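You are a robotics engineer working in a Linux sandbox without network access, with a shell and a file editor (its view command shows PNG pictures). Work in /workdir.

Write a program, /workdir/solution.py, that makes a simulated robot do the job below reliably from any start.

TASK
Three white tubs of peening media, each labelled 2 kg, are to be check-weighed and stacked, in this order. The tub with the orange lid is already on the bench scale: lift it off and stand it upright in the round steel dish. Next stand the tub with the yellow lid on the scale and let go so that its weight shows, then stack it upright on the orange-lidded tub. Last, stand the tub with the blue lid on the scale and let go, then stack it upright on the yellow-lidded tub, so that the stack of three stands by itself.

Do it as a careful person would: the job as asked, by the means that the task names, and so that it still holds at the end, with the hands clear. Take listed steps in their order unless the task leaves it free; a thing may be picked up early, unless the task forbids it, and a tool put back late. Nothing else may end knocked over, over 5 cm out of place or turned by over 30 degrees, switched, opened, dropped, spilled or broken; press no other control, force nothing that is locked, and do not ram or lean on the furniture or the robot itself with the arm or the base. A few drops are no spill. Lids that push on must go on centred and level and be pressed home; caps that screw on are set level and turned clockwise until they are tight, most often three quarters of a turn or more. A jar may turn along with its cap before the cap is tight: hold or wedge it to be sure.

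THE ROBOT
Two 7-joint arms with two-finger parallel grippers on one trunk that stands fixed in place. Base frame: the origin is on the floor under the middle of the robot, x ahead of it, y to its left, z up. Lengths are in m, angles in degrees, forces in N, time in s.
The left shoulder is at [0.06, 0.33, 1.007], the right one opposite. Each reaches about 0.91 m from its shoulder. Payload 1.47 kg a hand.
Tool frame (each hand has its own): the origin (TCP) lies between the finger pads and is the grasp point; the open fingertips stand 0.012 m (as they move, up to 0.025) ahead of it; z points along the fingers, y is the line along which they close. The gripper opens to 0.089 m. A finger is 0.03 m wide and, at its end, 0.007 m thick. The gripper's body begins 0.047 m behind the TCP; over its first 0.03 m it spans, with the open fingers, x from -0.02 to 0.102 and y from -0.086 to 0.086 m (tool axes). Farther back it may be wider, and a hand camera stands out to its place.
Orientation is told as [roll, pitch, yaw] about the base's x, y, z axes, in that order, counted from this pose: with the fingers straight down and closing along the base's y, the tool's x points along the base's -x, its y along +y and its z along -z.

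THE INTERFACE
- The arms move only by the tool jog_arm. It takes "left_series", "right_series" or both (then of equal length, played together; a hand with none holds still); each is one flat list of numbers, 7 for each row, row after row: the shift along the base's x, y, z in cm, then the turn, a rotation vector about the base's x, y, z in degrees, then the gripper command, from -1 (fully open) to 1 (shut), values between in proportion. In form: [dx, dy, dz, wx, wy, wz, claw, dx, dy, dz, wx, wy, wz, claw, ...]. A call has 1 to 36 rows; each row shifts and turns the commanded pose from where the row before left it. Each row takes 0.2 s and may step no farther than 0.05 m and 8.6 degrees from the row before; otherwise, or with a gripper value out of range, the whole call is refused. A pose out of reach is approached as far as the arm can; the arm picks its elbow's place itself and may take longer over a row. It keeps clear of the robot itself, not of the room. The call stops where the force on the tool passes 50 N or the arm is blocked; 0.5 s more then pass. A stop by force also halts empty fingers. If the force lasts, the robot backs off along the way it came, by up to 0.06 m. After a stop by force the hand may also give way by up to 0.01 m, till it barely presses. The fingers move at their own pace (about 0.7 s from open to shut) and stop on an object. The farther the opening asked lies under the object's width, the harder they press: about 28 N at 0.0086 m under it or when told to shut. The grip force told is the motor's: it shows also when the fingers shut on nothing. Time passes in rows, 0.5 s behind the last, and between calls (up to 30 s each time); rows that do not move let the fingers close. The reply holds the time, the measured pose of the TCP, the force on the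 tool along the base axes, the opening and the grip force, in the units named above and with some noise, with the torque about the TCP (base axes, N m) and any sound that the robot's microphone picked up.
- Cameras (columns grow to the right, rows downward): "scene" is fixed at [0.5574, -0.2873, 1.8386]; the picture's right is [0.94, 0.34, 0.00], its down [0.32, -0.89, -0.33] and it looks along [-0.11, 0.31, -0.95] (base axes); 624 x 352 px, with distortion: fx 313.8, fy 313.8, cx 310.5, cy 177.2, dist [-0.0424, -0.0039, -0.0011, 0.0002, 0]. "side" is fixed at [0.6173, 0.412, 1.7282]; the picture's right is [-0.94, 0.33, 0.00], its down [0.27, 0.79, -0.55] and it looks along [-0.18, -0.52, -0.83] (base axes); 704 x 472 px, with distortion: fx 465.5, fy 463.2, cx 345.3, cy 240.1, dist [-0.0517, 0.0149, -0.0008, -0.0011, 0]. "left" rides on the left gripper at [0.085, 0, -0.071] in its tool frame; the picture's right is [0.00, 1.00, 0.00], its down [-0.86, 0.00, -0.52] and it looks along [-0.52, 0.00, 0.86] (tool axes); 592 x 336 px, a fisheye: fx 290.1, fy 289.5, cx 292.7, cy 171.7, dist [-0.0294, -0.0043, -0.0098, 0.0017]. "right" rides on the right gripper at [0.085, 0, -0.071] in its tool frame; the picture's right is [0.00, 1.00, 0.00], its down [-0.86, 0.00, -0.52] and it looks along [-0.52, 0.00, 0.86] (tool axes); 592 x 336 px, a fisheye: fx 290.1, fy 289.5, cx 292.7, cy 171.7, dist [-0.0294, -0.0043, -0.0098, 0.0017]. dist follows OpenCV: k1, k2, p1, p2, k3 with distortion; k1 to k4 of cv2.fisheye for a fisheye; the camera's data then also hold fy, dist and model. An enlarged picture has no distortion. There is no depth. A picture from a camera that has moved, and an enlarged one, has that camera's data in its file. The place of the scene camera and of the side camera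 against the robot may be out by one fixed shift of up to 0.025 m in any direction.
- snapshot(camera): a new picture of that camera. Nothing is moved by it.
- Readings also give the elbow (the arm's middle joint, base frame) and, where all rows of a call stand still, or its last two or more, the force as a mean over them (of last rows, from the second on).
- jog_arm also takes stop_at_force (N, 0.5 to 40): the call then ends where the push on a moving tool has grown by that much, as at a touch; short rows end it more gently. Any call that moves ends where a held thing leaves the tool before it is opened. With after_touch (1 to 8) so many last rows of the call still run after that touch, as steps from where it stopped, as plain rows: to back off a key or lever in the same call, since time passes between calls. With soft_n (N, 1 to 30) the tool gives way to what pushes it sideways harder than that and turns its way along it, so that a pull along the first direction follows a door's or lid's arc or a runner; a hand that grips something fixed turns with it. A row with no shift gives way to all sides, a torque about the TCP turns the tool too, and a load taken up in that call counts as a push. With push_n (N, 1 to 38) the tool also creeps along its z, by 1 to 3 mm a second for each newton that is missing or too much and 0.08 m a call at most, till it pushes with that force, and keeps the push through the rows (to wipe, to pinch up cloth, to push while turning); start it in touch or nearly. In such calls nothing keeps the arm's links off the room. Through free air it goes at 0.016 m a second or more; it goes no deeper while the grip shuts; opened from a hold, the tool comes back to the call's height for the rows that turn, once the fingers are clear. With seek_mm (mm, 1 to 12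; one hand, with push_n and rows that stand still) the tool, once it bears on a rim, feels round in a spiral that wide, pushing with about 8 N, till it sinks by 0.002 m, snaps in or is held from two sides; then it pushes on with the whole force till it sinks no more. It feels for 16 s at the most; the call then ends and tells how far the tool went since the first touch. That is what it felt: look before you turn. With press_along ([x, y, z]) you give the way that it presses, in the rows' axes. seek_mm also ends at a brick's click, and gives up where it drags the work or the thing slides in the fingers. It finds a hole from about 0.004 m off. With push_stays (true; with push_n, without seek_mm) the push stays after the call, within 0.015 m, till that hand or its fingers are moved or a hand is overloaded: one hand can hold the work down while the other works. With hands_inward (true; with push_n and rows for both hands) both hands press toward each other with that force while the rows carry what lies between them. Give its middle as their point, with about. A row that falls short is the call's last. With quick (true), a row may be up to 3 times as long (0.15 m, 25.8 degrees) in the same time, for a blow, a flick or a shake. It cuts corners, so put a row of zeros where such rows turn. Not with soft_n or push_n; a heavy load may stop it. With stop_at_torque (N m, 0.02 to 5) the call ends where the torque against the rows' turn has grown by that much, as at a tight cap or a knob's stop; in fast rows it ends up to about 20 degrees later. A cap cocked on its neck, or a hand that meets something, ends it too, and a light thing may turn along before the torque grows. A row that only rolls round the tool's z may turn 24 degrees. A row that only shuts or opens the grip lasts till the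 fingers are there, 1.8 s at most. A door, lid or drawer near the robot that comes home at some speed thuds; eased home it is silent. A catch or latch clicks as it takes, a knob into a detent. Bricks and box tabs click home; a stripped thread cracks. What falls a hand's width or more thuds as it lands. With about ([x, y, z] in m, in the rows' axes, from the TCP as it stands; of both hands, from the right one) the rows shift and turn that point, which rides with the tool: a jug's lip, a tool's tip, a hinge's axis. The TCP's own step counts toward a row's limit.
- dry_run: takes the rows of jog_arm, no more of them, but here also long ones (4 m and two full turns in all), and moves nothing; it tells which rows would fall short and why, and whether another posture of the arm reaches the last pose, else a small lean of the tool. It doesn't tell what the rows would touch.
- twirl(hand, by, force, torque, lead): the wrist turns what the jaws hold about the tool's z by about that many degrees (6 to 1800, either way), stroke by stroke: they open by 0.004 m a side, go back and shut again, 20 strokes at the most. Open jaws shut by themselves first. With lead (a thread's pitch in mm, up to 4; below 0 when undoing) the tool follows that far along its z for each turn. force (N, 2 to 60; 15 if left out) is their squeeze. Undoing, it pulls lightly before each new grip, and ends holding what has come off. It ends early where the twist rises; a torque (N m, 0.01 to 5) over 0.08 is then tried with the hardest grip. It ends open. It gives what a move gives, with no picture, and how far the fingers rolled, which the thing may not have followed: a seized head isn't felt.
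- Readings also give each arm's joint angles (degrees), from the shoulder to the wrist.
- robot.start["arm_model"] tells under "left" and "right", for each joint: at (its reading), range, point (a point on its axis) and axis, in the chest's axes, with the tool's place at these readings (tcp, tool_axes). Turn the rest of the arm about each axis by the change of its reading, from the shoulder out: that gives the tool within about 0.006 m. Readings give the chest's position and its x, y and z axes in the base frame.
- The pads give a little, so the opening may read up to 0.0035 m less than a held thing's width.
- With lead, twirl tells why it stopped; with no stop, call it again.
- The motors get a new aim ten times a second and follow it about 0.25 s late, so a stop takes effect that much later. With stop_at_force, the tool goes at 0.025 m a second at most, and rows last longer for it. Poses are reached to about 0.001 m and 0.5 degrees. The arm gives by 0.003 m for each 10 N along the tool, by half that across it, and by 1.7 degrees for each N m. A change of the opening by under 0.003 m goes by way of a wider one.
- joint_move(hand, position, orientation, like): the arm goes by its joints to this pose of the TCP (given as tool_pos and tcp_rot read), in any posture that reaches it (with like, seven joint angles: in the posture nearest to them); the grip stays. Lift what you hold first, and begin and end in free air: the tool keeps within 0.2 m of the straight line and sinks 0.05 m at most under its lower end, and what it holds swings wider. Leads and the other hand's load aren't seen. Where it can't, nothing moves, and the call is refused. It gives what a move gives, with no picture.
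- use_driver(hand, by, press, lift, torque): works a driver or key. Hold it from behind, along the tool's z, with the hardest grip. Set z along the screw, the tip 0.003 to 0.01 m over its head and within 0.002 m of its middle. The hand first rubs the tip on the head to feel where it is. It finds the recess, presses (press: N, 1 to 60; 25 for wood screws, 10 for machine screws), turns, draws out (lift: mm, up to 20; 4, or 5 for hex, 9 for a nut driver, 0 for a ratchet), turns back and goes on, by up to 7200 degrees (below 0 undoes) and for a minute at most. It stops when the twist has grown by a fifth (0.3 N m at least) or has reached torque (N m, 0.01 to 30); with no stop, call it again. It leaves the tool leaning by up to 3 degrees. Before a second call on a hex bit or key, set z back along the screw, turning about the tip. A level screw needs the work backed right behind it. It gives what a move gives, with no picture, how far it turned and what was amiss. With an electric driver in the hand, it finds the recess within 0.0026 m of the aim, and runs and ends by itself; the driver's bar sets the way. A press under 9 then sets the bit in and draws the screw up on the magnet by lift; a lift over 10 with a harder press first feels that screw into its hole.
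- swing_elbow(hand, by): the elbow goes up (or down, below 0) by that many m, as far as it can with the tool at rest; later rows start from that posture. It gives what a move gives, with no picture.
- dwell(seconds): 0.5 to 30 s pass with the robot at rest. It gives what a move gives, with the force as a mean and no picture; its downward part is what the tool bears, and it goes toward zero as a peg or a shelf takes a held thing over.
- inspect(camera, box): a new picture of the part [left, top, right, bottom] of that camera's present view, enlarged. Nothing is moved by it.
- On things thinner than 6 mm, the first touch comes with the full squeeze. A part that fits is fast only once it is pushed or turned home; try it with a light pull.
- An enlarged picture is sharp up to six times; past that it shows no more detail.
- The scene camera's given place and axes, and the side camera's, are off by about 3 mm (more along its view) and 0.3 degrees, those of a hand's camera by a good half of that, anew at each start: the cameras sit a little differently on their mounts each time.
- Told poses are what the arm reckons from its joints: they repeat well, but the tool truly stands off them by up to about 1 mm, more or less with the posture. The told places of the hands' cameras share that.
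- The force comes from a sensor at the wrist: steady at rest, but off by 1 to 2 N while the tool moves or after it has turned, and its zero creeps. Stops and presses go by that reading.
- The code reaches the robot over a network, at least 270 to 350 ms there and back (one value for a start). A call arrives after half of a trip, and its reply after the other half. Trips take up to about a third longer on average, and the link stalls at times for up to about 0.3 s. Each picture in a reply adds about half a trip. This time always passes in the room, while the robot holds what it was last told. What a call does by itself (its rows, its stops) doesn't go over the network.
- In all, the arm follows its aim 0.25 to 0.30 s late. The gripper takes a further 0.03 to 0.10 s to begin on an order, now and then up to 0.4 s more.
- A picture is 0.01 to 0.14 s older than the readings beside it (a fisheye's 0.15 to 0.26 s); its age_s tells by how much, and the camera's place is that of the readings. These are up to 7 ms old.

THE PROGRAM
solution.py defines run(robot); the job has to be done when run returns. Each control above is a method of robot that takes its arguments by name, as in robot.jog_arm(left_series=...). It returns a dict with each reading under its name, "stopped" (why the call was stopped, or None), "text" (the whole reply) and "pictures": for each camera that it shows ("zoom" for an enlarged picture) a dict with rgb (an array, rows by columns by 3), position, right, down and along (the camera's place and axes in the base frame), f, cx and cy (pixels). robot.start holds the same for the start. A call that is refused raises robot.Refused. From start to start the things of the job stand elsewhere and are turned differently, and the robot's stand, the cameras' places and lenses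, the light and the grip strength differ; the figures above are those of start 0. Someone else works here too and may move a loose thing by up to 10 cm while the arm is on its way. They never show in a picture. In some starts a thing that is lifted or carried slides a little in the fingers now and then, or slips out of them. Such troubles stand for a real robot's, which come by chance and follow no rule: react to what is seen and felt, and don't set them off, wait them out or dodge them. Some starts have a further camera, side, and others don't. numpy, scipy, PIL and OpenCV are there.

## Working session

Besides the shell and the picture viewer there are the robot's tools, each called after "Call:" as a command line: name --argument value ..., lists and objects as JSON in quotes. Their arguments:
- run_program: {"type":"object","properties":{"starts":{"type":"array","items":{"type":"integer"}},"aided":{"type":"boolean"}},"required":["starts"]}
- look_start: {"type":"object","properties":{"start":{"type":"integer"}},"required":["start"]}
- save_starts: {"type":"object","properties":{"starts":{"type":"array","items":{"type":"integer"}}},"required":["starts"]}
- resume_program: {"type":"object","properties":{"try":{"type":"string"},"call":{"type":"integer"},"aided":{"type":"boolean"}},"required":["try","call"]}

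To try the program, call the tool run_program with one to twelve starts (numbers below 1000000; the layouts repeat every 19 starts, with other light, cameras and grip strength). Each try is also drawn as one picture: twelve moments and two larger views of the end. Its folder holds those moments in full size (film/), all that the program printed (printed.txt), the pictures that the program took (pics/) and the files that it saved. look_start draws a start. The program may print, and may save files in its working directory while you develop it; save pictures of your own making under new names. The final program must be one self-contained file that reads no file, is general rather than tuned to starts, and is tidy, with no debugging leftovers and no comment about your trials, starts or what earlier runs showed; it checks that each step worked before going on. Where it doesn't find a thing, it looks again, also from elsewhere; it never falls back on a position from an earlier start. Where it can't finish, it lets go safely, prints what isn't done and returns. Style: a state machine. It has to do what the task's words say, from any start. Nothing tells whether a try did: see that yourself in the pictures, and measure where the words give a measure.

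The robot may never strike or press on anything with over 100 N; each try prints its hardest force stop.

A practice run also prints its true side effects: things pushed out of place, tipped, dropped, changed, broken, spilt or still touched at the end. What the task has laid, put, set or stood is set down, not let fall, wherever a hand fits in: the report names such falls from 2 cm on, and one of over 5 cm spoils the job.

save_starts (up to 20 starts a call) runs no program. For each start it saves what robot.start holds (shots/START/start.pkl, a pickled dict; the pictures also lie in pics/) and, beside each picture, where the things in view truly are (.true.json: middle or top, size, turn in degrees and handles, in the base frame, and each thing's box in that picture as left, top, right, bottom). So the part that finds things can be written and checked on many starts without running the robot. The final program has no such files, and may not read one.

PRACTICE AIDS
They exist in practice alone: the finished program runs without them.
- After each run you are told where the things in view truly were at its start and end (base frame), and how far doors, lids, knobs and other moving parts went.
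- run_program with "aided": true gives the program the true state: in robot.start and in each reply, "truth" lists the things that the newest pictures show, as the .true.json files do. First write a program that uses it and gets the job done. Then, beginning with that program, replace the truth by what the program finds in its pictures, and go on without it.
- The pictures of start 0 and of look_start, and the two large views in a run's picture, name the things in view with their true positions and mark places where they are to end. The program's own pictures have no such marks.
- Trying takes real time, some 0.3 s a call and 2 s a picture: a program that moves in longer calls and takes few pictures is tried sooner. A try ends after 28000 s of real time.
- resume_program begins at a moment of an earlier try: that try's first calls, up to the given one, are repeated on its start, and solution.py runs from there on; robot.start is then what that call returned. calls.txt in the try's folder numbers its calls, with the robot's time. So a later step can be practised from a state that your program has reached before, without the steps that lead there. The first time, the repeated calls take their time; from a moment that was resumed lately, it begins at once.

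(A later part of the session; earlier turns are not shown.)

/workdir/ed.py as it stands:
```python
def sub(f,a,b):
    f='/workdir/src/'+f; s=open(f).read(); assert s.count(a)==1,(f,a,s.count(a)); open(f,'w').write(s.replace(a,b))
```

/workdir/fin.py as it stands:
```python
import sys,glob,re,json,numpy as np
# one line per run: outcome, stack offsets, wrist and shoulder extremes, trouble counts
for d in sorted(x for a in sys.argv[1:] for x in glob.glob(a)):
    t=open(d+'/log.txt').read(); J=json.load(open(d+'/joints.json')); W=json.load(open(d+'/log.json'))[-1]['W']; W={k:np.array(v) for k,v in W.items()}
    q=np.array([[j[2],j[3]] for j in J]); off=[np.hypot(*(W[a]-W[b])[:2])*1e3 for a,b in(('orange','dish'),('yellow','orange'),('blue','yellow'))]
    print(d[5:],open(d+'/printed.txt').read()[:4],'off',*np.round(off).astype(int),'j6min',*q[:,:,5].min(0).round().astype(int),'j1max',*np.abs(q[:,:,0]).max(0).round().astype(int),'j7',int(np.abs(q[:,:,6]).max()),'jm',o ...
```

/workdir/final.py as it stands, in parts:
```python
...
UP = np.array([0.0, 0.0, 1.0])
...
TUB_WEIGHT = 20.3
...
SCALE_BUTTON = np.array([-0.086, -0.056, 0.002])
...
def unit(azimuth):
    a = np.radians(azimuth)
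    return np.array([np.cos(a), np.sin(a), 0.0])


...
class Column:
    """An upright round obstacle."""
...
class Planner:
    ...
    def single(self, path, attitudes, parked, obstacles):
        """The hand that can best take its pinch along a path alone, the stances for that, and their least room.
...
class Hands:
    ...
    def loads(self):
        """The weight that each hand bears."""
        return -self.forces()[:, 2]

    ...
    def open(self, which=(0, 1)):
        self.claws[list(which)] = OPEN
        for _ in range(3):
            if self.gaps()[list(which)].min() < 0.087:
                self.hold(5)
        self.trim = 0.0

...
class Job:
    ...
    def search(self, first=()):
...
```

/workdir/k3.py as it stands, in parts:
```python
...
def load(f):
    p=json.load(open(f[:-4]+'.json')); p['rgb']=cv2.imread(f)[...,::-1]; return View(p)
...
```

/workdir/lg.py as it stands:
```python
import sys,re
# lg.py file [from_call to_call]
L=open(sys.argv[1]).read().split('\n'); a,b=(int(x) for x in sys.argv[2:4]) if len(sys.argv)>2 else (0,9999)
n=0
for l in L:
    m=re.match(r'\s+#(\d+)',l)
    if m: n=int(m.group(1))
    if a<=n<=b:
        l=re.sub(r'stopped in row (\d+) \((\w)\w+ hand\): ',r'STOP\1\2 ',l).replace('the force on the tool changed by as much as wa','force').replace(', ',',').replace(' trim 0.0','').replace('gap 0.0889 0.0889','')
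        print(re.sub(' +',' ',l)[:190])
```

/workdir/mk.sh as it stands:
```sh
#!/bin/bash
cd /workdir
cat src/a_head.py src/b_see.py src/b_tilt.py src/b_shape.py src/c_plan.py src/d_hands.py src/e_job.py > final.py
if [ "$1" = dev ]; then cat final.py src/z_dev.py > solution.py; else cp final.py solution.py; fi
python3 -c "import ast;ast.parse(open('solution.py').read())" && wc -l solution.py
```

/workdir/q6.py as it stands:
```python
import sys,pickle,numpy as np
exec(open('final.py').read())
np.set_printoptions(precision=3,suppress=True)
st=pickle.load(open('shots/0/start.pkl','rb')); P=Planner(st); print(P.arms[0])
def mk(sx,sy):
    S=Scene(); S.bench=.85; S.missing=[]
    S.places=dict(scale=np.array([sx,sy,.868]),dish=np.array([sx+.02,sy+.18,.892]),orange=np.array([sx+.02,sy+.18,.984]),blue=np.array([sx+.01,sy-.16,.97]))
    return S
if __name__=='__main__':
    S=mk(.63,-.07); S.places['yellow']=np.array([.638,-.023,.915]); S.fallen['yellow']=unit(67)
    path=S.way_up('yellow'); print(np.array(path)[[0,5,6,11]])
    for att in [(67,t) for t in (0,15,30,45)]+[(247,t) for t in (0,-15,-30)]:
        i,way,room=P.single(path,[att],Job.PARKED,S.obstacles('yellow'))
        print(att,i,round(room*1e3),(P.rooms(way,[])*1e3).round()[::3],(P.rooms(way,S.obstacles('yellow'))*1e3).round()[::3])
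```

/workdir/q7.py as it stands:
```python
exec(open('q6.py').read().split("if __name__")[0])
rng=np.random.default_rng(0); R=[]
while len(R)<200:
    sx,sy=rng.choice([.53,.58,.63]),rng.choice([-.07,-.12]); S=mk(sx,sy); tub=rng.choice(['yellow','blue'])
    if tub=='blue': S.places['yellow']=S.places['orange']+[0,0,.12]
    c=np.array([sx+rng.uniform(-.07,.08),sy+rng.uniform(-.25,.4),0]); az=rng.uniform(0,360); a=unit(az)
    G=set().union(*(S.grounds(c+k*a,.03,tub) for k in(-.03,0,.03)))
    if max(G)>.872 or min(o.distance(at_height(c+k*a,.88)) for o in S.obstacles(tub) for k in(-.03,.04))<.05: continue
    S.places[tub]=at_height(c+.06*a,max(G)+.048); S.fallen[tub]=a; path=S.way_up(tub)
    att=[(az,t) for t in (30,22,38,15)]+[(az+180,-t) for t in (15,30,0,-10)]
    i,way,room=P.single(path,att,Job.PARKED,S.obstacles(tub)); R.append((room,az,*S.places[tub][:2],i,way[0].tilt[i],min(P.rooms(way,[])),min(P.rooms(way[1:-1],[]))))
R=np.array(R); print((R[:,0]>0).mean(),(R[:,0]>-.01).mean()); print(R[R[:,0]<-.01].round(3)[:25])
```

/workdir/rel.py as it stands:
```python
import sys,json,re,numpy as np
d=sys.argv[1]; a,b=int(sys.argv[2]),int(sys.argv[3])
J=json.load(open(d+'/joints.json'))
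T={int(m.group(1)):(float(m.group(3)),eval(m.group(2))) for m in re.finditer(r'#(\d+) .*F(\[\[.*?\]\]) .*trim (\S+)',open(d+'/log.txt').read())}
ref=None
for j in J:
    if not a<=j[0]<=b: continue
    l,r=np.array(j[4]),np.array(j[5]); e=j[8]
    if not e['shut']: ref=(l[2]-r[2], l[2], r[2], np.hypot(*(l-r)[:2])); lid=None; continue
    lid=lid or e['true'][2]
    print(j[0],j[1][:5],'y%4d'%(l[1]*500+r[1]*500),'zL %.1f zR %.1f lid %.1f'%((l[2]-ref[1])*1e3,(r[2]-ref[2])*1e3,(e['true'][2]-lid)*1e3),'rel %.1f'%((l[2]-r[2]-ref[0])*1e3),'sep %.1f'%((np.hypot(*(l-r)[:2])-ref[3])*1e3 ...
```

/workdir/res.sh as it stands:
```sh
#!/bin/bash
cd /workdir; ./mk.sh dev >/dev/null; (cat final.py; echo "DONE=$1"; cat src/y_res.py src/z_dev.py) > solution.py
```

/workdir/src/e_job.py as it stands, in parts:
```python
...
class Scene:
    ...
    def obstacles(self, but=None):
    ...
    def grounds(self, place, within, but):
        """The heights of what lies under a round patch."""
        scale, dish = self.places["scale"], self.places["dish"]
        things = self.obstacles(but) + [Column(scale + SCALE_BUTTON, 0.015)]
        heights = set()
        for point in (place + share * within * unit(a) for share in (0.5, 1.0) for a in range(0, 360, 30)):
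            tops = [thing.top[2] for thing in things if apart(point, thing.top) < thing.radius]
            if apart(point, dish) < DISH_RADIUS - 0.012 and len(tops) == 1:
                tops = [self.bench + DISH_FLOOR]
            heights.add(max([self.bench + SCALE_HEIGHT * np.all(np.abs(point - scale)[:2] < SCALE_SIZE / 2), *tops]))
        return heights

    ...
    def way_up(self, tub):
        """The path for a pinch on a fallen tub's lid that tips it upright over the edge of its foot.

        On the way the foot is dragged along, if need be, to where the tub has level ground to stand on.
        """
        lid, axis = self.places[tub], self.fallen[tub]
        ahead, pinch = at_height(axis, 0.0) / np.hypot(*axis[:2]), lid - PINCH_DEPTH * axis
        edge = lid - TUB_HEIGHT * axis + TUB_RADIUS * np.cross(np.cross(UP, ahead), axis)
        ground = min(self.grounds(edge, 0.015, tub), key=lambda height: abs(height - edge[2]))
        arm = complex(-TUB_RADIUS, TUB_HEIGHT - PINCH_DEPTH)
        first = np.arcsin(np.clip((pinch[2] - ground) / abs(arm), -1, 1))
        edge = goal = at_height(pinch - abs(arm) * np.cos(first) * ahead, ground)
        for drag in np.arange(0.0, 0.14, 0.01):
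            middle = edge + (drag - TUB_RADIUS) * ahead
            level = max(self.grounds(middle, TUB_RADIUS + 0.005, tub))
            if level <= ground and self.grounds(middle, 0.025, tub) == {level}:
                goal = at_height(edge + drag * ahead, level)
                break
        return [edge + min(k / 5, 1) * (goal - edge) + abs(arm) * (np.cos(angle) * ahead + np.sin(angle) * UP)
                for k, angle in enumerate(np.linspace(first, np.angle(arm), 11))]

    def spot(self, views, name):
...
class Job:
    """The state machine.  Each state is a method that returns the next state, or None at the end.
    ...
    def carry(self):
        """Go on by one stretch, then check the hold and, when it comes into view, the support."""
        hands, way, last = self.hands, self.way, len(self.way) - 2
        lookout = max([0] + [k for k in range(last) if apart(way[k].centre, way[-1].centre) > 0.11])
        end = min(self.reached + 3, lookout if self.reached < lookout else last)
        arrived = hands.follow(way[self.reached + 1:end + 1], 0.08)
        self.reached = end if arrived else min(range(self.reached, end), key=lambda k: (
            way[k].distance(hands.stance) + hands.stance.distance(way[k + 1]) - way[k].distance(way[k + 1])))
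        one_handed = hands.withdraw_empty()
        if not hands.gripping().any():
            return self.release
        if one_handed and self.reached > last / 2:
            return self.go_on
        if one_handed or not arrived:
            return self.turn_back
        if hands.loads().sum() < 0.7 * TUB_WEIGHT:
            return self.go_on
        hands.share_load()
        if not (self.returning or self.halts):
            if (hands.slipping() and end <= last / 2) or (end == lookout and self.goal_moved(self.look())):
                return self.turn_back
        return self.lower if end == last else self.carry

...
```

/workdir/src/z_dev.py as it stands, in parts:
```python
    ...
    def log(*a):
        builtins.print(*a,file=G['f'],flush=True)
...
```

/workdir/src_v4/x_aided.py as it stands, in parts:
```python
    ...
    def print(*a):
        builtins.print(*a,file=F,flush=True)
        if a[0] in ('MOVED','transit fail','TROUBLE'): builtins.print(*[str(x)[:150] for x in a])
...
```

```bash
cd /workdir && python3 - <<'E'
from ed import sub
sub('e_job.py','hands.loads().sum() < 0.7 * TUB_WEIGHT','hands.loads().sum() < 0.55 * TUB_WEIGHT')
sub('e_job.py','''Column(scale + SCALE_BUTTON, 0.015)]''','''Column(scale + SCALE_BUTTON, 0.018)]''')
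sub('e_job.py','''        for point in (place + share * within * unit(a) for share in (0.5, 1.0) for a in range(0, 360, 30)):
''','''        for point in (place + out * unit(a) for out in np.linspace(0, within, 5) for a in range(0, 360, 15)):
''')
sub('e_job.py','''        On the way the foot is dragged along, if need be, to where the tub has level ground to stand on.
''','''        On the way the foot is dragged along, if need be, to where the tub has level ground to stand on.
        The fingers keep a little to the side of the lid's top, clear of the tub's shoulder.
''')
sub('e_job.py','''        return [edge + min(k / 5, 1) * (goal - edge) + abs(arm) * (np.cos(angle) * ahead + np.sin(angle) * UP)
                for k, angle in enumerate(np.linspace(first, np.angle(arm), 11))]
''','''        arc = abs(arm) * np.exp(1j * np.linspace(first, np.angle(arm), 11)) + 0.005
        return [edge + min(k / 5, 1) * (goal - edge) + point.real * ahead + point.imag * UP
                for k, point in enumerate(arc)]
''')
E
./mk.sh; cat > q10.py <<'E'
exec(open('q6.py').read().split("if __name__")[0])
S=mk(.63,-.12); S.places['dish']=np.array([.657,.088,.892]); S.places['yellow']=np.array([.65,.2,.97])
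S.places['orange']=np.array([.681,-.032,.917]); S.fallen['orange']=unit(41.5); az=41.5
path=S.way_up('orange'); print(np.array(path)[[0,5,6,10]])
for att in [(az,t) for t in (30,22,38,15)]+[(az+180,-t) for t in (15,30,0,-10)]:
    i,way,room=P.single(path,[att],Job.PARKED,S.obstacles('orange')); print(att,i,round(room*1e3))
E
python3 q10.py; python3 q7.py | head -3; ./res.sh 0
```

```text
1271 solution.py
{'shoulder': array([0.06 , 0.33 , 1.007]), 'upper': np.float64(0.29767730850704766), 'fore': np.float64(0.3511681221295578), 'crank': np.float64(0.2225506539436707), 'behind': np.float64(0.2467821000000001), 'offset': np.float64(0.07594338540774322)}
[[ 0.677 -0.035  0.917]
 [ 0.658 -0.053  0.98 ]
 [ 0.644 -0.065  0.985]
 [ 0.589 -0.113  0.978]]
(41.5, 30) 0 -86
(41.5, 22) 0 -76
(41.5, 38) 0 -95
(41.5, 15) 0 -66
(221.5, -15) 1 -79
(221.5, -30) 1 -139
(221.5, 0) 1 -14
(221.5, 10) 1 20
{'shoulder': array([0.06 , 0.33 , 1.007]), 'upper': np.float64(0.29767730850704766), 'fore': np.float64(0.3511681221295578), 'crank': np.float64(0.2225506539436707), 'behind': np.float64(0.2467821000000001), 'offset': np.float64(0.07594338540774322)}
0.825 0.925
[[ -0.023 352.688   0.746  -0.052   1.     10.     -0.023   0.001]
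```

Call:
resume_program --try "049_start57" --call 100 --aided true

```text
start 57: the program ran to its end; ended at 687 s after 185 calls; force stops 0; side effects: none; picture: runs/051_start57/film.png
truly, at the start (base frame, m): coarse steel shot tub middle [0.63, -0.12, 0.928], turned -90.0 degrees; steel parts dish middle [0.65, 0.06, 0.871], turned -90.0 degrees; fine steel shot tub middle [0.65, 0.2, 0.91], turned -90.0 degrees; bench scale middle [0.63, -0.12, 0.859], turned -90.0 degrees; ceramic bead tub middle [0.64, -0.28, 0.91], turned -90.0 degrees
truly, at the end (base frame, m): coarse steel shot tub middle [0.656, 0.093, 0.924], turned -125.0 degrees; steel parts dish middle [0.659, 0.08, 0.871], turned -99.0 degrees; fine steel shot tub middle [0.656, 0.091, 1.044], turned -60.0 degrees; bench scale middle [0.63, -0.12, 0.859], turned -90.0 degrees; ceramic bead tub middle [0.655, 0.091, 1.164], turned -100.0 degrees
truly, parts that move: bench scale tare button slides from 0 (shut) to 2 (open) mm: -0 at the start, -0 to -0 on the way, -0 at the end; start button slides from 0 (shut) to 4 (open) mm: -0 at the start, -0 to -0 on the way, -0 at the end; stop button slides from 0 (shut) to 4 (open) mm: -0 at the start, -0 to -0 on the way, -0 at the end
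Done: the tubs are weighed and stand stacked in the dish.
tries [2, 2, 1, 1, 1, 1] {} {'search': 2, 'stand_up': 1, 'make_room': 1} t 685.7
```

```bash
cd /workdir && rm -rf src_v5 && cp -r src src_v5 && ./mk.sh dev
```

```text
1326 solution.py
```

Call:
run_program --starts '[44,46,47,55,57,58,61,64,65,66,67,68]' --aided true

```text
start 44: the program ran to its end; ended at 410 s after 192 calls; force stops 0; side effects: none; picture: runs/052_start44/film.png
truly, at the start (base frame, m): coarse steel shot tub middle [0.58, -0.12, 0.928], turned -90.0 degrees; steel parts dish middle [0.6, 0.06, 0.871], turned -90.0 degrees; fine steel shot tub middle [0.6, 0.2, 0.91], turned -90.0 degrees; bench scale middle [0.58, -0.12, 0.859], turned -90.0 degrees; ceramic bead tub middle [0.59, -0.28, 0.91], turned -90.0 degrees; bench scale tare button middle [0.494, -0.175, 0.869], slid to -0.0 (shut 0.0, open 0.002)
truly, at the end (base frame, m): coarse steel shot tub middle [0.599, 0.058, 0.924], turned -91.0 degrees; steel parts dish middle [0.6, 0.06, 0.871], turned -90.0 degrees; fine steel shot tub middle [0.597, 0.058, 1.044], turned -41.0 degrees; bench scale middle [0.58, -0.12, 0.859], turned -90.0 degrees; ceramic bead tub middle [0.595, 0.057, 1.164], turned -128.0 degrees; bench scale tare button middle [0.494, -0.175, 0.869], slid to -0.0 (shut 0.0, open 0.002)
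truly, parts that move: bench scale tare button slides from 0 (shut) to 2 (open) mm: -0 at the start, -0 to 2 on the way, -0 at the end; start button slides from 0 (shut) to 4 (open) mm: -0 at the start, -0 to -0 on the way, -0 at the end; stop button slides from 0 (shut) to 4 (open) mm: -0 at the start, -0 to -0 on the way, -0 at the end
Done: the tubs are weighed and stand stacked in the dish.
tries [1, 1, 1, 1, 2, 1] {} {'search': 1} t 408.5

start 46: the program ran to its end; ended at 404 s after 186 calls; force stops 0; side effects: none; picture: runs/052_start46/film.png
truly, at the start (base frame, m): coarse steel shot tub middle [0.53, -0.07, 0.928], turned -90.0 degrees; steel parts dish middle [0.55, 0.11, 0.871], turned -90.0 degrees; fine steel shot tub middle [0.55, 0.25, 0.91], turned -90.0 degrees; bench scale middle [0.53, -0.07, 0.859], turned -90.0 degrees; ceramic bead tub middle [0.54, -0.23, 0.91], turned -90.0 degrees; bench scale tare button middle [0.444, -0.125, 0.869], slid to -0.0 (shut 0.0, open 0.002)
truly, at the end (base frame, m): coarse steel shot tub middle [0.549, 0.109, 0.924], turned -75.0 degrees; steel parts dish middle [0.55, 0.11, 0.871], turned -90.0 degrees; fine steel shot tub middle [0.551, 0.113, 1.044], turned -40.0 degrees; bench scale middle [0.53, -0.07, 0.859], turned -90.0 degrees; ceramic bead tub middle [0.551, 0.113, 1.164], turned -121.0 degrees; bench scale tare button middle [0.444, -0.125, 0.869], slid to -0.0 (shut 0.0, open 0.002)
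truly, parts that move: bench scale tare button slides from 0 (shut) to 2 (open) mm: -0 at the start, -0 to -0 on the way, -0 at the end; start button slides from 0 (shut) to 4 (open) mm: -0 at the start, -0 to -0 on the way, -0 at the end; main switch turns from 0 (shut) to 90 (open) degrees: 90 at the start, 90 to 90 on the way, 90 at the end; stop button slides from 0 (shut) to 4 (open) mm: -0 at the start, -0 to -0 on the way, -0 at the end
Done: the tubs are weighed and stand stacked in the dish.
tries [1, 1, 1, 1, 1, 1] {} {'search': 1} t 403.3

start 47: the program ran to its end; ended at 401 s after 196 calls; force stops 0; side effects: none; picture: runs/052_start47/film.png
truly, at the start (base frame, m): coarse steel shot tub middle [0.63, -0.07, 0.928], turned -90.0 degrees; steel parts dish middle [0.65, 0.11, 0.871], turned -90.0 degrees; fine steel shot tub middle [0.65, 0.25, 0.91], turned -90.0 degrees; bench scale middle [0.63, -0.07, 0.859], turned -90.0 degrees; ceramic bead tub middle [0.64, -0.23, 0.91], turned -90.0 degrees; bench scale tare button middle [0.544, -0.125, 0.869], slid to -0.0 (shut 0.0, open 0.002)
truly, at the end (base frame, m): coarse steel shot tub middle [0.648, 0.108, 0.924], turned -89.0 degrees; steel parts dish middle [0.65, 0.11, 0.871], turned -90.0 degrees; fine steel shot tub middle [0.648, 0.108, 1.044], turned -81.0 degrees; bench scale middle [0.63, -0.07, 0.859], turned -90.0 degrees; ceramic bead tub middle [0.647, 0.108, 1.164], turned -119.0 degrees; bench scale tare button middle [0.544, -0.125, 0.869], slid to -0.0 (shut 0.0, open 0.002)
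truly, parts that move: bench scale tare button slides from 0 (shut) to 2 (open) mm: -0 at the start, -0 to -0 on the way, -0 at the end; start button slides from 0 (shut) to 4 (open) mm: -0 at the start, -0 to -0 on the way, -0 at the end; stop button slides from 0 (shut) to 4 (open) mm: -0 at the start, -0 to -0 on the way, -0 at the end
Done: the tubs are weighed and stand stacked in the dish.
tries [2, 1, 1, 1, 1, 1] {0: 1} {'search': 1} t 399.8

start 55: the program ran to its end; ended at 356 s after 165 calls; force stops 0; side effects: none; picture: runs/052_start55/film.png
truly, at the start (base frame, m): coarse steel shot tub middle [0.58, -0.07, 0.928], turned -90.0 degrees; steel parts dish middle [0.6, 0.11, 0.871], turned -90.0 degrees; fine steel shot tub middle [0.6, 0.25, 0.91], turned -90.0 degrees; bench scale middle [0.58, -0.07, 0.859], turned -90.0 degrees; ceramic bead tub middle [0.59, -0.23, 0.91], turned -90.0 degrees; bench scale tare button middle [0.494, -0.125, 0.869], slid to -0.0 (shut 0.0, open 0.002)
truly, at the end (base frame, m): coarse steel shot tub middle [0.599, 0.11, 0.924], turned -79.0 degrees; steel parts dish middle [0.6, 0.11, 0.871], turned -90.0 degrees; fine steel shot tub middle [0.598, 0.108, 1.044], turned -35.0 degrees; bench scale middle [0.58, -0.07, 0.859], turned -90.0 degrees; ceramic bead tub middle [0.595, 0.111, 1.164], turned -110.0 degrees; bench scale tare button middle [0.494, -0.125, 0.869], slid to -0.0 (shut 0.0, open 0.002)
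truly, parts that move: bench scale tare button slides from 0 (shut) to 2 (open) mm: -0 at the start, -0 to -0 on the way, -0 at the end; start button slides from 0 (shut) to 4 (open) mm: -0 at the start, -0 to -0 on the way, -0 at the end; stop button slides from 0 (shut) to 4 (open) mm: -0 at the start, -0 to -0 on the way, -0 at the end
Done: the tubs are weighed and stand stacked in the dish.
tries [1, 1, 1, 1, 1, 1] {} {'search': 1} t 354.8

start 57: the program ran to its end; ended at 368 s after 179 calls; force stops 0; side effects: none; picture: runs/052_start57/film.png
truly, at the start (base frame, m): coarse steel shot tub middle [0.63, -0.12, 0.928], turned -90.0 degrees; steel parts dish middle [0.65, 0.06, 0.871], turned -90.0 degrees; fine steel shot tub middle [0.65, 0.2, 0.91], turned -90.0 degrees; bench scale middle [0.63, -0.12, 0.859], turned -90.0 degrees; ceramic bead tub middle [0.64, -0.28, 0.91], turned -90.0 degrees
truly, at the end (base frame, m): coarse steel shot tub middle [0.65, 0.058, 0.924], turned -111.0 degrees; steel parts dish middle [0.65, 0.06, 0.871], turned -90.0 degrees; fine steel shot tub middle [0.65, 0.056, 1.044], turned -56.0 degrees; bench scale middle [0.63, -0.12, 0.859], turned -90.0 degrees; ceramic bead tub middle [0.65, 0.056, 1.164], turned -100.0 degrees; bench scale tare button middle [0.544, -0.175, 0.869], slid to -0.0 (shut 0.0, open 0.002)
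truly, parts that move: bench scale tare button slides from 0 (shut) to 2 (open) mm: -0 at the start, -0 to -0 on the way, -0 at the end; start button slides from 0 (shut) to 4 (open) mm: -0 at the start, -0 to -0 on the way, -0 at the end; stop button slides from 0 (shut) to 4 (open) mm: -0 at the start, -0 to -0 on the way, -0 at the end
Done: the tubs are weighed and stand stacked in the dish.
tries [2, 1, 1, 1, 1, 1] {} {'search': 1} t 366.5

start 58: the program ran to its end; ended at 341 s after 165 calls; force stops 0; side effects: none; picture: runs/052_start58/film.png
truly, at the start (base frame, m): coarse steel shot tub middle [0.58, -0.12, 0.928], turned -90.0 degrees; steel parts dish middle [0.6, 0.06, 0.871], turned -90.0 degrees; fine steel shot tub middle [0.6, 0.2, 0.91], turned -90.0 degrees; bench scale middle [0.58, -0.12, 0.859], turned -90.0 degrees; ceramic bead tub middle [0.59, -0.28, 0.91], turned -90.0 degrees; bench scale tare button middle [0.494, -0.175, 0.869], slid to -0.0 (shut 0.0, open 0.002)
truly, at the end (base frame, m): coarse steel shot tub middle [0.598, 0.059, 0.924], turned -40.0 degrees; steel parts dish middle [0.6, 0.06, 0.871], turned -90.0 degrees; fine steel shot tub middle [0.597, 0.059, 1.044], turned -40.0 degrees; bench scale middle [0.58, -0.12, 0.859], turned -90.0 degrees; ceramic bead tub middle [0.596, 0.064, 1.164], turned -106.0 degrees; bench scale tare button middle [0.494, -0.175, 0.869], slid to -0.0 (shut 0.0, open 0.002)
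truly, parts that move: bench scale tare button slides from 0 (shut) to 2 (open) mm: -0 at the start, -0 to -0 on the way, -0 at the end; start button slides from 0 (shut) to 4 (open) mm: -0 at the start, -0 to -0 on the way, -0 at the end; stop button slides from 0 (shut) to 4 (open) mm: -0 at the start, -0 to -0 on the way, -0 at the end
Done: the tubs are weighed and stand stacked in the dish.
tries [1, 1, 1, 1, 1, 1] {} {'search': 1} t 339.8

start 61: the program ran to its end; ended at 347 s after 166 calls; force stops 0; side effects: none; picture: runs/052_start61/film.png
truly, at the start (base frame, m): coarse steel shot tub middle [0.63, -0.07, 0.928], turned -90.0 degrees; steel parts dish middle [0.65, 0.11, 0.871], turned -90.0 degrees; fine steel shot tub middle [0.65, 0.25, 0.91], turned -90.0 degrees; bench scale middle [0.63, -0.07, 0.859], turned -90.0 degrees; ceramic bead tub middle [0.64, -0.23, 0.91], turned -90.0 degrees
truly, at the end (base frame, m): coarse steel shot tub middle [0.648, 0.11, 0.924], turned -91.0 degrees; steel parts dish middle [0.65, 0.11, 0.871], turned -90.0 degrees; fine steel shot tub middle [0.649, 0.112, 1.044], turned -79.0 degrees; bench scale middle [0.63, -0.07, 0.859], turned -90.0 degrees; ceramic bead tub middle [0.649, 0.111, 1.164], turned -105.0 degrees; bench scale tare button middle [0.544, -0.125, 0.869], slid to -0.0 (shut 0.0, open 0.002)
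truly, parts that move: bench scale tare button slides from 0 (shut) to 2 (open) mm: -0 at the start, -0 to -0 on the way, -0 at the end; start button slides from 0 (shut) to 4 (open) mm: -0 at the start, -0 to -0 on the way, -0 at the end; stop button slides from 0 (shut) to 4 (open) mm: -0 at the start, -0 to -0 on the way, -0 at the end
Done: the tubs are weighed and stand stacked in the dish.
tries [1, 1, 1, 1, 1, 1] {} {'search': 1} t 346.0

start 64: the program ran to its end; ended at 348 s after 166 calls; force stops 0; side effects: none; picture: runs/052_start64/film.png
truly, at the start (base frame, m): coarse steel shot tub middle [0.53, -0.12, 0.928], turned -90.0 degrees; steel parts dish middle [0.55, 0.06, 0.871], turned -90.0 degrees; fine steel shot tub middle [0.55, 0.2, 0.91], turned -90.0 degrees; bench scale middle [0.53, -0.12, 0.859], turned -90.0 degrees; ceramic bead tub middle [0.54, -0.28, 0.91], turned -90.0 degrees; bench scale tare button middle [0.444, -0.175, 0.869], slid to -0.0 (shut 0.0, open 0.002)
truly, at the end (base frame, m): coarse steel shot tub middle [0.548, 0.061, 0.924], turned -85.0 degrees; steel parts dish middle [0.55, 0.06, 0.871], turned -90.0 degrees; fine steel shot tub middle [0.548, 0.061, 1.044], turned -45.0 degrees; bench scale middle [0.53, -0.12, 0.859], turned -90.0 degrees; ceramic bead tub middle [0.548, 0.068, 1.164], turned -110.0 degrees; bench scale tare button middle [0.444, -0.175, 0.869], slid to -0.0 (shut 0.0, open 0.002)
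truly, parts that move: bench scale tare button slides from 0 (shut) to 2 (open) mm: -0 at the start, -0 to -0 on the way, -0 at the end; start button slides from 0 (shut) to 4 (open) mm: -0 at the start, -0 to -0 on the way, -0 at the end; stop button slides from 0 (shut) to 4 (open) mm: -0 at the start, -0 to -0 on the way, -0 at the end
Done: the tubs are weighed and stand stacked in the dish.
tries [1, 1, 1, 1, 1, 1] {} {'search': 1} t 347.0

start 65: the program ran to its end; ended at 342 s after 164 calls; force stops 0; side effects: none; picture: runs/052_start65/film.png
truly, at the start (base frame, m): coarse steel shot tub middle [0.53, -0.07, 0.928], turned -90.0 degrees; steel parts dish middle [0.55, 0.11, 0.871], turned -90.0 degrees; fine steel shot tub middle [0.55, 0.25, 0.91], turned -90.0 degrees; bench scale middle [0.53, -0.07, 0.859], turned -90.0 degrees; ceramic bead tub middle [0.54, -0.23, 0.91], turned -90.0 degrees; bench scale tare button middle [0.444, -0.125, 0.869], slid to -0.0 (shut 0.0, open 0.002)
truly, at the end (base frame, m): coarse steel shot tub middle [0.548, 0.11, 0.924], turned -75.0 degrees; steel parts dish middle [0.55, 0.11, 0.871], turned -90.0 degrees; fine steel shot tub middle [0.547, 0.109, 1.044], turned -40.0 degrees; bench scale middle [0.53, -0.07, 0.859], turned -90.0 degrees; ceramic bead tub middle [0.548, 0.109, 1.164], turned -111.0 degrees; bench scale tare button middle [0.444, -0.125, 0.869], slid to -0.0 (shut 0.0, open 0.002)
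truly, parts that move: bench scale tare button slides from 0 (shut) to 2 (open) mm: -0 at the start, -0 to -0 on the way, -0 at the end; start button slides from 0 (shut) to 4 (open) mm: -0 at the start, -0 to -0 on the way, -0 at the end; main switch turns from 0 (shut) to 90 (open) degrees: 90 at the start, 90 to 90 on the way, 90 at the end; stop button slides from 0 (shut) to 4 (open) mm: -0 at the start, -0 to -0 on the way, -0 at the end
Done: the tubs are weighed and stand stacked in the dish.
tries [1, 1, 1, 1, 1, 1] {} {'search': 1} t 340.8

start 66: the program ran to its end; ended at 337 s after 154 calls; force stops 0; side effects: none; picture: runs/052_start66/film.png
truly, at the start (base frame, m): coarse steel shot tub middle [0.63, -0.07, 0.928], turned -90.0 degrees; steel parts dish middle [0.65, 0.11, 0.871], turned -90.0 degrees; fine steel shot tub middle [0.65, 0.25, 0.91], turned -90.0 degrees; bench scale middle [0.63, -0.07, 0.859], turned -90.0 degrees; ceramic bead tub middle [0.64, -0.23, 0.91], turned -90.0 degrees; bench scale tare button middle [0.544, -0.125, 0.869], slid to -0.0 (shut 0.0, open 0.002)
truly, at the end (base frame, m): coarse steel shot tub middle [0.648, 0.11, 0.924], turned -90.0 degrees; steel parts dish middle [0.65, 0.11, 0.871], turned -90.0 degrees; fine steel shot tub middle [0.648, 0.109, 1.044], turned -55.0 degrees; bench scale middle [0.63, -0.07, 0.859], turned -90.0 degrees; ceramic bead tub middle [0.648, 0.108, 1.164], turned -105.0 degrees; bench scale tare button middle [0.544, -0.125, 0.869], slid to -0.0 (shut 0.0, open 0.002)
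truly, parts that move: bench scale tare button slides from 0 (shut) to 2 (open) mm: -0 at the start, -0 to -0 on the way, -0 at the end; start button slides from 0 (shut) to 4 (open) mm: -0 at the start, -0 to -0 on the way, -0 at the end; stop button slides from 0 (shut) to 4 (open) mm: -0 at the start, -0 to -0 on the way, -0 at the end
Done: the tubs are weighed and stand stacked in the dish.
tries [1, 1, 1, 1, 1, 1] {} {'search': 1} t 335.2

start 67: the program ran to its end; ended at 352 s after 162 calls; force stops 0; side effects: none; picture: runs/052_start67/film.png
truly, at the start (base frame, m): coarse steel shot tub middle [0.58, -0.07, 0.928], turned -90.0 degrees; steel parts dish middle [0.6, 0.11, 0.871], turned -90.0 degrees; fine steel shot tub middle [0.6, 0.25, 0.91], turned -90.0 degrees; bench scale middle [0.58, -0.07, 0.859], turned -90.0 degrees; ceramic bead tub middle [0.59, -0.23, 0.91], turned -90.0 degrees
truly, at the end (base frame, m): coarse steel shot tub middle [0.6, 0.11, 0.924], turned -80.0 degrees; steel parts dish middle [0.6, 0.11, 0.871], turned -90.0 degrees; fine steel shot tub middle [0.6, 0.11, 1.044], turned -36.0 degrees; bench scale middle [0.58, -0.07, 0.859], turned -90.0 degrees; ceramic bead tub middle [0.599, 0.111, 1.164], turned -115.0 degrees; bench scale tare button middle [0.494, -0.125, 0.869], slid to -0.0 (shut 0.0, open 0.002)
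truly, parts that move: bench scale tare button slides from 0 (shut) to 2 (open) mm: -0 at the start, -0 to -0 on the way, -0 at the end; start button slides from 0 (shut) to 4 (open) mm: -0 at the start, -0 to -0 on the way, -0 at the end; main switch turns from 0 (shut) to 90 (open) degrees: 90 at the start, 90 to 90 on the way, 90 at the end; stop button slides from 0 (shut) to 4 (open) mm: -0 at the start, -0 to -0 on the way, -0 at the end
Done: the tubs are weighed and stand stacked in the dish.
tries [1, 1, 1, 1, 1, 1] {} {'search': 1} t 350.3

start 68: the program ran to its end; ended at 328 s after 159 calls; force stops 0; side effects: none; picture: runs/052_start68/film.png
truly, at the start (base frame, m): coarse steel shot tub middle [0.58, -0.12, 0.928], turned -90.0 degrees; steel parts dish middle [0.6, 0.06, 0.871], turned -90.0 degrees; fine steel shot tub middle [0.6, 0.2, 0.91], turned -90.0 degrees; bench scale middle [0.58, -0.12, 0.859], turned -90.0 degrees; ceramic bead tub middle [0.59, -0.28, 0.91], turned -90.0 degrees; bench scale tare button middle [0.494, -0.175, 0.869], slid to -0.0 (shut 0.0, open 0.002)
truly, at the end (base frame, m): coarse steel shot tub middle [0.598, 0.059, 0.924], turned -90.0 degrees; steel parts dish middle [0.6, 0.06, 0.871], turned -90.0 degrees; fine steel shot tub middle [0.599, 0.06, 1.044], turned -40.0 degrees; bench scale middle [0.58, -0.12, 0.859], turned -90.0 degrees; ceramic bead tub middle [0.6, 0.061, 1.164], turned -114.0 degrees; bench scale tare button middle [0.494, -0.175, 0.869], slid to -0.0 (shut 0.0, open 0.002)
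truly, parts that move: bench scale tare button slides from 0 (shut) to 2 (open) mm: -0 at the start, -0 to -0 on the way, -0 at the end; start button slides from 0 (shut) to 4 (open) mm: -0 at the start, -0 to -0 on the way, -0 at the end; stop button slides from 0 (shut) to 4 (open) mm: -0 at the start, -0 to -0 on the way, -0 at the end; main switch turns from 0 (shut) to 90 (open) degrees: 90 at the start, 90 to 90 on the way, 90 at the end
Done: the tubs are weighed and stand stacked in the dish.
tries [1, 1, 1, 1, 1, 1] {} {'search': 1} t 327.2
```

```bash
cd /workdir; python3 fin.py 'runs/052*'; python3 sm.py 'runs/052*' | grep -v "load 1[0-4]\.[0-9] lat . tilt [012]$"; grep -n "click" runs/052_start44/log.txt | cut -c1-50; grep -l "click" runs/*/log.txt
```

```text
052_start44 Done off 2 2 2 j6min 21 29 j1max 35 58 j7 139 jm 0 lost 1 short 1 F 0 room 0 back 0 moved 0
052_start46 Done off 1 4 0 j6min 16 8 j1max 40 150 j7 141 jm 4 lost 0 short 0 F 1 room 0 back 0 moved 0
052_start47 Done off 3 0 1 j6min 3 36 j1max 49 68 j7 130 jm 0 lost 0 short 0 F 3 room 0 back 0 moved 1
052_start55 Done off 1 2 4 j6min 24 6 j1max 36 159 j7 138 jm 1 lost 0 short 0 F 0 room 0 back 0 moved 1
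052_start57 Done off 2 2 0 j6min 14 34 j1max 49 56 j7 128 jm 0 lost 1 short 0 F 0 room 0 back 0 moved 1
052_start58 Done off 2 1 5 j6min 10 34 j1max 47 73 j7 141 jm 0 lost 0 short 0 F 0 room 0 back 0 moved 1
052_start61 Done off 2 2 1 j6min 27 29 j1max 50 47 j7 128 jm 0 lost 0 short 0 F 0 room 0 back 0 moved 0
052_start64 Done off 2 0 7 j6min 20 23 j1max 44 114 j7 146 jm 1 lost 0 short 0 F 2 room 0 back 0 moved 0
052_start65 Done off 2 1 1 j6min 24 18 j1max 66 96 j7 148 jm 0 lost 0 short 0 F 0 room 0 back 0 moved 0
052_start66 Done off 2 1 1 j6min 22 28 j1max 45 51 j7 129 jm 0 lost 0 short 0 F 0 room 0 back 0 moved 0
052_start67 Done off 0 0 1 j6min 24 29 j1max 52 59 j7 136 jm 0 lost 0 short 0 F 0 room 0 back 0 moved 0
052_start68 Done off 2 1 1 j6min 16 33 j1max 34 112 j7 144 jm 0 lost 0 short 0 F 1 room 0 back 0 moved 0
runs/052_start44/log.txt
  o>d gap 80/80>80/79 load 15.9 lat 4 tilt 1
  y>s gap 80/80>78/80 load 20.5 lat 6 tilt 2
  y>o gap 80/80>80/80 load 15.0 lat 5 tilt 1
  b>s gap 80/79>80/78 load 13.4 lat 6 tilt 3
  b>y gap 80/79>73/0 load 22.6 lat 5 tilt 12 #149LOST
runs/052_start46/log.txt
  y>s gap 80/80>79/80 load 18.4 lat 6 tilt 2
  y>o gap 80/80>79/78 load 13.6 lat 7 tilt 1 #100F
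  b>y gap 80/82>80/79 load 17.0 lat 4 tilt 1
runs/052_start47/log.txt
  o>d gap 79/80>79/80 load 24.4 lat 5 tilt 6 #39F !! MOVED orange [648, 111, 991] [649, 118, 984] tilt 0
  o>d gap 80/80>80/80 load 16.7 lat 3 tilt 1 #61F
  y>s gap 78/80>78/78 load 13.1 lat 5 tilt 1 #92F
  b>s gap 80/79>79/79 load 25.8 lat 5 tilt 1
runs/052_start55/log.txt
  b>s gap 80/78>80/75 load 23.1 lat 6 tilt 5 !! MOVED blue [580, -87, 993] [580, -87, 988] tilt 0
  b>y gap 80/78>80/77 load 20.6 lat 5 tilt 8
runs/052_start57/log.txt
  o>d gap 80/78>8/0 load 11.4 lat 2 tilt 0 #20LOST
  y>s gap 79/78>79/78 load 15.5 lat 4 tilt 4 !! MOVED yellow [631, -138, 993] [631, -138, 988] tilt 0
runs/052_start58/log.txt
  b>y gap 79/80>79/78 load 25.1 lat 5 tilt 8 !! MOVED blue [596, 61, 1228] [596, 64, 1224] tilt 0
runs/052_start61/log.txt
runs/052_start64/log.txt
  b>s gap 80/80>80/79 load 12.3 lat 7 tilt 1 #123F
  b>y gap 80/79>79/79 load 23.8 lat 3 tilt 1 #157F
runs/052_start65/log.txt
runs/052_start66/log.txt
  y>s gap 79/79>79/79 load 15.2 lat 3 tilt 2
runs/052_start67/log.txt
  b>s gap 80/79>80/78 load 22.3 lat 4 tilt 3
runs/052_start68/log.txt
  b>y gap 80/80>80/80 load 11.9 lat 4 tilt 0 #150F
164:    #150 t=322.0 tcp[548, -97, 1237] F[[0.2, -
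runs/015_start18/log.txt
runs/050_start57/log.txt
runs/052_start44/log.txt
```

```bash
cd /workdir && python3 lg.py runs/052_start44/log.txt 136 172 | cut -c1-200; python3 rel.py runs/052_start44 136 152; grep -n "^#\|#149\|#150" runs/052_start44/log.txt | cut -c1-420; sed -n 146,153p runs/052_start44/calls.txt
```

```text
 #136 t=292.9 tcp[575,-138,1030] F[[0.0,0.0,-0.2],[-0.4,0.4,0.2]] gap 0.0887 0.0887 
 sees blue [579,-136,988] err [0,0,0]
grip blue yellow done 4 [120. -70.] [35. 55.] 10
 #139 t=296.1 tcp[575,-138,1030] F[[0.0,0.1,-0.2],[-0.4,0.4,0.5]] gap 0.0887 0.0887 
 #140 t=301.2 tcp[577,-136,976] F[[-0.2,0.1,-0.2],[-0.3,-0.1,0.1]] gap 0.0887 0.0887 
 #143 t=304.5 tcp[578,-137,977] F[[-1.3,3.9,1.7],[-0.5,-2.0,4.7]] gap 0.0796 0.0788 true [579,-136,988] tilt 0 
lift blue yellow done 4
 #144 t=307.2 tcp[577,-137,978] F[[0.1,2.8,-8.2],[-0.0,-2.4,-12.5]] gap 0.0796 0.0788 true [578,-136,989] tilt 0 
carry blue yellow done 4
 #145 t=311.5 tcp[558,-137,1119] F[[1.6,3.9,-22.6],[-1.5,-3.7,2.3]] gap 0.0788 0.0752 true [556,-127,1131] tilt 12 
 #146 t=313.2 tcp[558,-137,1120] F[[1.7,4.4,-17.7],[-2.1,-4.4,-3.0]] gap 0.0788 0.0752 trim -4.0 true [557,-128,1131] tilt 11 
 #147 t=314.9 tcp[558,-137,1120] F[[1.9,4.1,-14.9],[-1.9,-4.2,-5.3]] gap 0.0788 0.0745 trim -7.7 true [558,-132,1125] tilt 6 
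 #148 t=316.6 tcp[558,-137,1120] F[[1.8,4.4,-13.9],[-1.7,-4.2,-6.6]] gap 0.0788 0.0745 trim -9.0 true [558,-133,1124] tilt 5 
carry blue yellow done 4
 #149 t=320.1 tcp[546,-99,1233] F[[-0.8,-2.5,-9.2],[-0.2,0.8,0.1]] gap 0.0732 0.0 trim -9.0 true [542,-105,1213] tilt 10 STOP13r the held thing left the tool; the commanded 
 #150 t=322.0 tcp[548,-97,1237] F[[0.2,-0.2,-0.0],[-0.1,0.3,-0.2]] gap 0.0 0.0887 true [490,-145,988] tilt 0 ['heard: click,thud']
 #151 t=324.7 tcp[550,-108,1264] F[[0.1,-0.1,-0.1],[-0.2,0.5,-0.4]] gap 0.0 0.0887 true [490,-145,988] tilt 0 
release blue yellow done 4
 #152 t=327.2 tcp[550,-108,1264] F[[0.1,-0.0,-0.1],[-0.2,0.4,-0.4]] gap 0.0887 0.0887 
 #153 t=329.3 tcp[546,-110,1291] F[[0.1,-0.1,-0.1],[-0.1,0.3,-0.4]] gap 0.0887 0.0887 ['right hand out of reach,approached as far as the arm can: row 6 (row 6: the arm is stretched; short by
 sees blue [548,-100,1229] err [58,45,241]
verify blue yellow done 4
 sees blue [488,-146,977] err [-2,-1,-11]
next_step blue yellow done 4
check_goal blue yellow done 4
 #156 t=338.5 tcp[595,58,1265] F[[0.1,-0.1,0.3],[-0.4,-0.1,-0.1]] gap 0.0887 0.0887 
 sees orange [599,58,985] err [0,0,1]
 sees yellow [598,58,1104] err [1,0,0]
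 sees dish [598,58,888] err [-2,-2,-4]
approach blue yellow done 4
 #159 t=346.7 tcp[485,-146,1018] F[[0.2,-0.0,0.1],[0.1,0.4,-0.2]] gap 0.0887 0.0887 
 #162 t=351.2 tcp[488,-145,1029] F[[0.1,-0.0,-0.0],[0.1,0.1,-0.4]] gap 0.0887 0.0887 
 sees blue [490,-145,988] err [0,0,0]
grip blue yellow done 4 [ 95. -90.] [50. 50.] 10
 #165 t=354.5 tcp[488,-145,1029] F[[0.1,-0.0,0.0],[0.1,0.1,-0.2]] gap 0.0887 0.0887 
 #166 t=359.8 tcp[489,-146,974] F[[0.2,-0.0,0.3],[-0.2,0.4,0.0]] gap 0.0887 0.0887 
 #169 t=363.2 tcp[490,-145,977] F[[-0.1,2.4,2.5],[-1.4,-2.1,3.4]] gap 0.0796 0.0796 true [490,-145,989] tilt 0 
lift blue yellow done 4
 #170 t=365.9 tcp[488,-145,978] F[[-0.5,3.2,-7.3],[0.2,-3.2,-11.5]] gap 0.0796 0.0796 true [488,-145,990] tilt 1 
carry blue yellow done 4
 #171 t=370.6 tcp[490,-145,1168] F[[-0.2,3.8,-6.4],[0.1,-3.7,-13.9]] gap 0.0796 0.0796 true [490,-145,1181] tilt 1 
 #172 t=372.4 tcp[490,-145,1168] F[[0.1,4.0,-8.7],[-0.3,-4.0,-11.8]] gap 0.0796 0.0796 trim 1.9 true [489,-145,1181] tilt 1 
carry blue yellow done 4
143 grip y-137 zL 0.0 zR 2.1 lid 0.0 rel -2.1 sep 2.4 trim 0.0 load -1.7 -4.7 tilt 0
144 lift y-137 zL 0.8 zR 3.0 lid 1.0 rel -2.2 sep 2.7 trim 0.0 load 8.2 12.5 tilt 0
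145 carry y-136 zL 134.1 zR 152.0 lid 143.0 rel -17.9 sep 3.8 trim 0.0 load 22.6 -2.3 tilt 12
146 carry y-136 zL 135.4 zR 153.7 lid 143.0 rel -18.3 sep 3.8 trim -4.0 load 17.7 3.0 tilt 11
147 carry y-137 zL 133.8 zR 155.1 lid 137.0 rel -21.3 sep 3.7 trim -7.7 load 14.9 5.3 tilt 6
148 carry y-137 zL 133.7 zR 155.6 lid 136.0 rel -21.9 sep 3.7 trim -9.0 load 13.9 6.6 tilt 5
149 carry y -98 zL 236.2 zR 277.7 lid 225.0 rel -41.5 sep -5.8 trim -9.0 load 9.2 -0.1 tilt 10
163:    #149 t=320.1 tcp[546, -99, 1233] F[[-0.8, -2.5, -9.2], [-0.2, 0.8, 0.1]] gap 0.0732 0.0 trim -9.0 true [542, -105, 1213] tilt 10 stopped in row 13 (right hand): the held thing left the tool; the commanded 
164:    #150 t=322.0 tcp[548, -97, 1237] F[[0.2, -0.2, -0.0], [-0.1, 0.3, -0.2]] gap 0.0 0.0887 trim 0.0 true [490, -145, 988] tilt 0  ['heard: click, thud']
146 313.2 s jog_arm
147 314.9 s jog_arm
148 316.6 s jog_arm
149 320.1 s jog_arm
150 322.0 s jog_arm
151 324.7 s jog_arm
152 327.2 s jog_arm
153 329.3 s jog_arm
```

```bash
cd /workdir && cat > q11.py <<'E'
import json,re,glob,sys,numpy as np
rows=[]
for d in sorted(glob.glob('runs/0*')):
    if int(d[5:8])<int(sys.argv[1]): continue
    try: J=json.load(open(d+'/joints.json')); txt=open(d+'/log.txt').read()
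    except Exception: continue
    L={int(m.group(1)):m.group(0) for m in re.finditer(r'#(\d+) t=.*',txt)}
    cur=None; prev=None
    for j in J:
        if len(j)<9: break
        l=L[j[0]]; g=[float(x) for x in re.search(r'gap (\S+) (\S+)',l).groups()]; dz=(j[4][2]-j[5][2])*1e3
        if j[1]=='lift' and (cur is None or cur['closed']): cur=dict(d=d[5:],n=j[0],ref=prev,ev=[],lost=None,closed=False); rows.append(cur)
        if cur and not cur['closed']:
            if j[1] in('release','put_back'): cur['closed']=True
            elif min(g)<.055 or max(g)>.087 or 'left the tool' in l:
                cur['lost']=(j[0],j[1],[round(x*1e3) for x in g]); cur['closed']=True
            elif j[1] in('lift','carry'): cur['ev'].append((j[0],round(dz-cur['ref']),round(min(g)*1e3),j[8]['tilt'],round((j[4][2]+j[5][2])*500)))
        prev=dz
print(len(rows),'carries',sum(r['lost'] is not None for r in rows),'lost')
for r in rows:
    m=max([abs(e[1]) for e in r['ev']]+[0]); r['m']=m
for lo,hi in((0,5),(5,10),(10,13),(13,16),(16,19),(19,50)):
    s=[r for r in rows if lo<=r['m']<hi]; print('rel',lo,hi,len(s),'lost',sum(r['lost'] is not None for r in s))
for r in rows:
    if r['lost'] or r['m']>=13: print(r['d'],r['n'],'LOST' if r['lost'] else 'ok  ',r['lost'] or '',' '.join(f"{e[1]}/{e[2]}/{e[3]}" for k,e in enumerate(r['ev']) if k==0 or abs(e[1]-r['ev'][k-1][1])>1 or e[2]!=r['ev'][k-1][2]))
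E
python3 q11.py 28
```

```text
169 carries 13 lost
rel 0 5 123 lost 11
rel 5 10 23 lost 0
rel 10 13 9 lost 0
rel 13 16 5 lost 0
rel 16 19 4 lost 0
rel 19 50 5 lost 2
031_start47 25 ok    0/76/0 -16/75/15 -12/75/15
031_start47 182 LOST (184, 'carry', [0, 0]) 0/77/0
031_start51 86 LOST (88, 'carry', [0, 0]) 0/76/0
031_start52 91 LOST (93, 'carry', [0, 0]) 0/76/0
031_start52 177 LOST (179, 'carry', [0, 0]) 0/77/0
042_start44 110 LOST (111, 'carry', [80, 0]) 0/79/0
042_start44 129 LOST (138, 'carry', [80, 0]) 0/79/0 -22/71/31 -16/68/5
042_start47 164 LOST (165, 'carry', [78, 0]) -1/78/0
042_start55 19 LOST (20, 'carry', [0, 0]) 0/79/0
042_start57 143 LOST (144, 'carry', [0, 0]) 0/77/0
042_start57 160 LOST (163, 'carry', [15, 0]) -1/78/0
042_start64 83 ok    0/79/0 -14/79/1
042_start64 122 ok    1/79/0 -13/76/0
042_start64 174 ok    0/79/0 -19/70/5 -21/69/3
044_start55 62 LOST (63, 'carry', [17, 0]) 0/79/0
046_start64 71 ok    0/79/1 -15/74/5
047_start61 30 ok    0/80/0 13/80/1
047_start61 95 ok    1/77/1 -12/75/4
052_start44 144 LOST (149, 'carry', [73, 0]) 0/79/0 -16/75/12 -19/74/6
052_start47 144 ok    0/79/0 19/79/1
052_start55 109 ok    0/78/0 -12/76/4 -14/76/2 -16/76/5
052_start57 19 LOST (20, 'carry', [8, 0]) 0/78/0
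052_start58 138 ok    0/79/0 -15/78/8
052_start64 144 ok    0/79/0 15/79/1 21/79/1
052_start67 110 ok    0/79/0 -12/78/3
```

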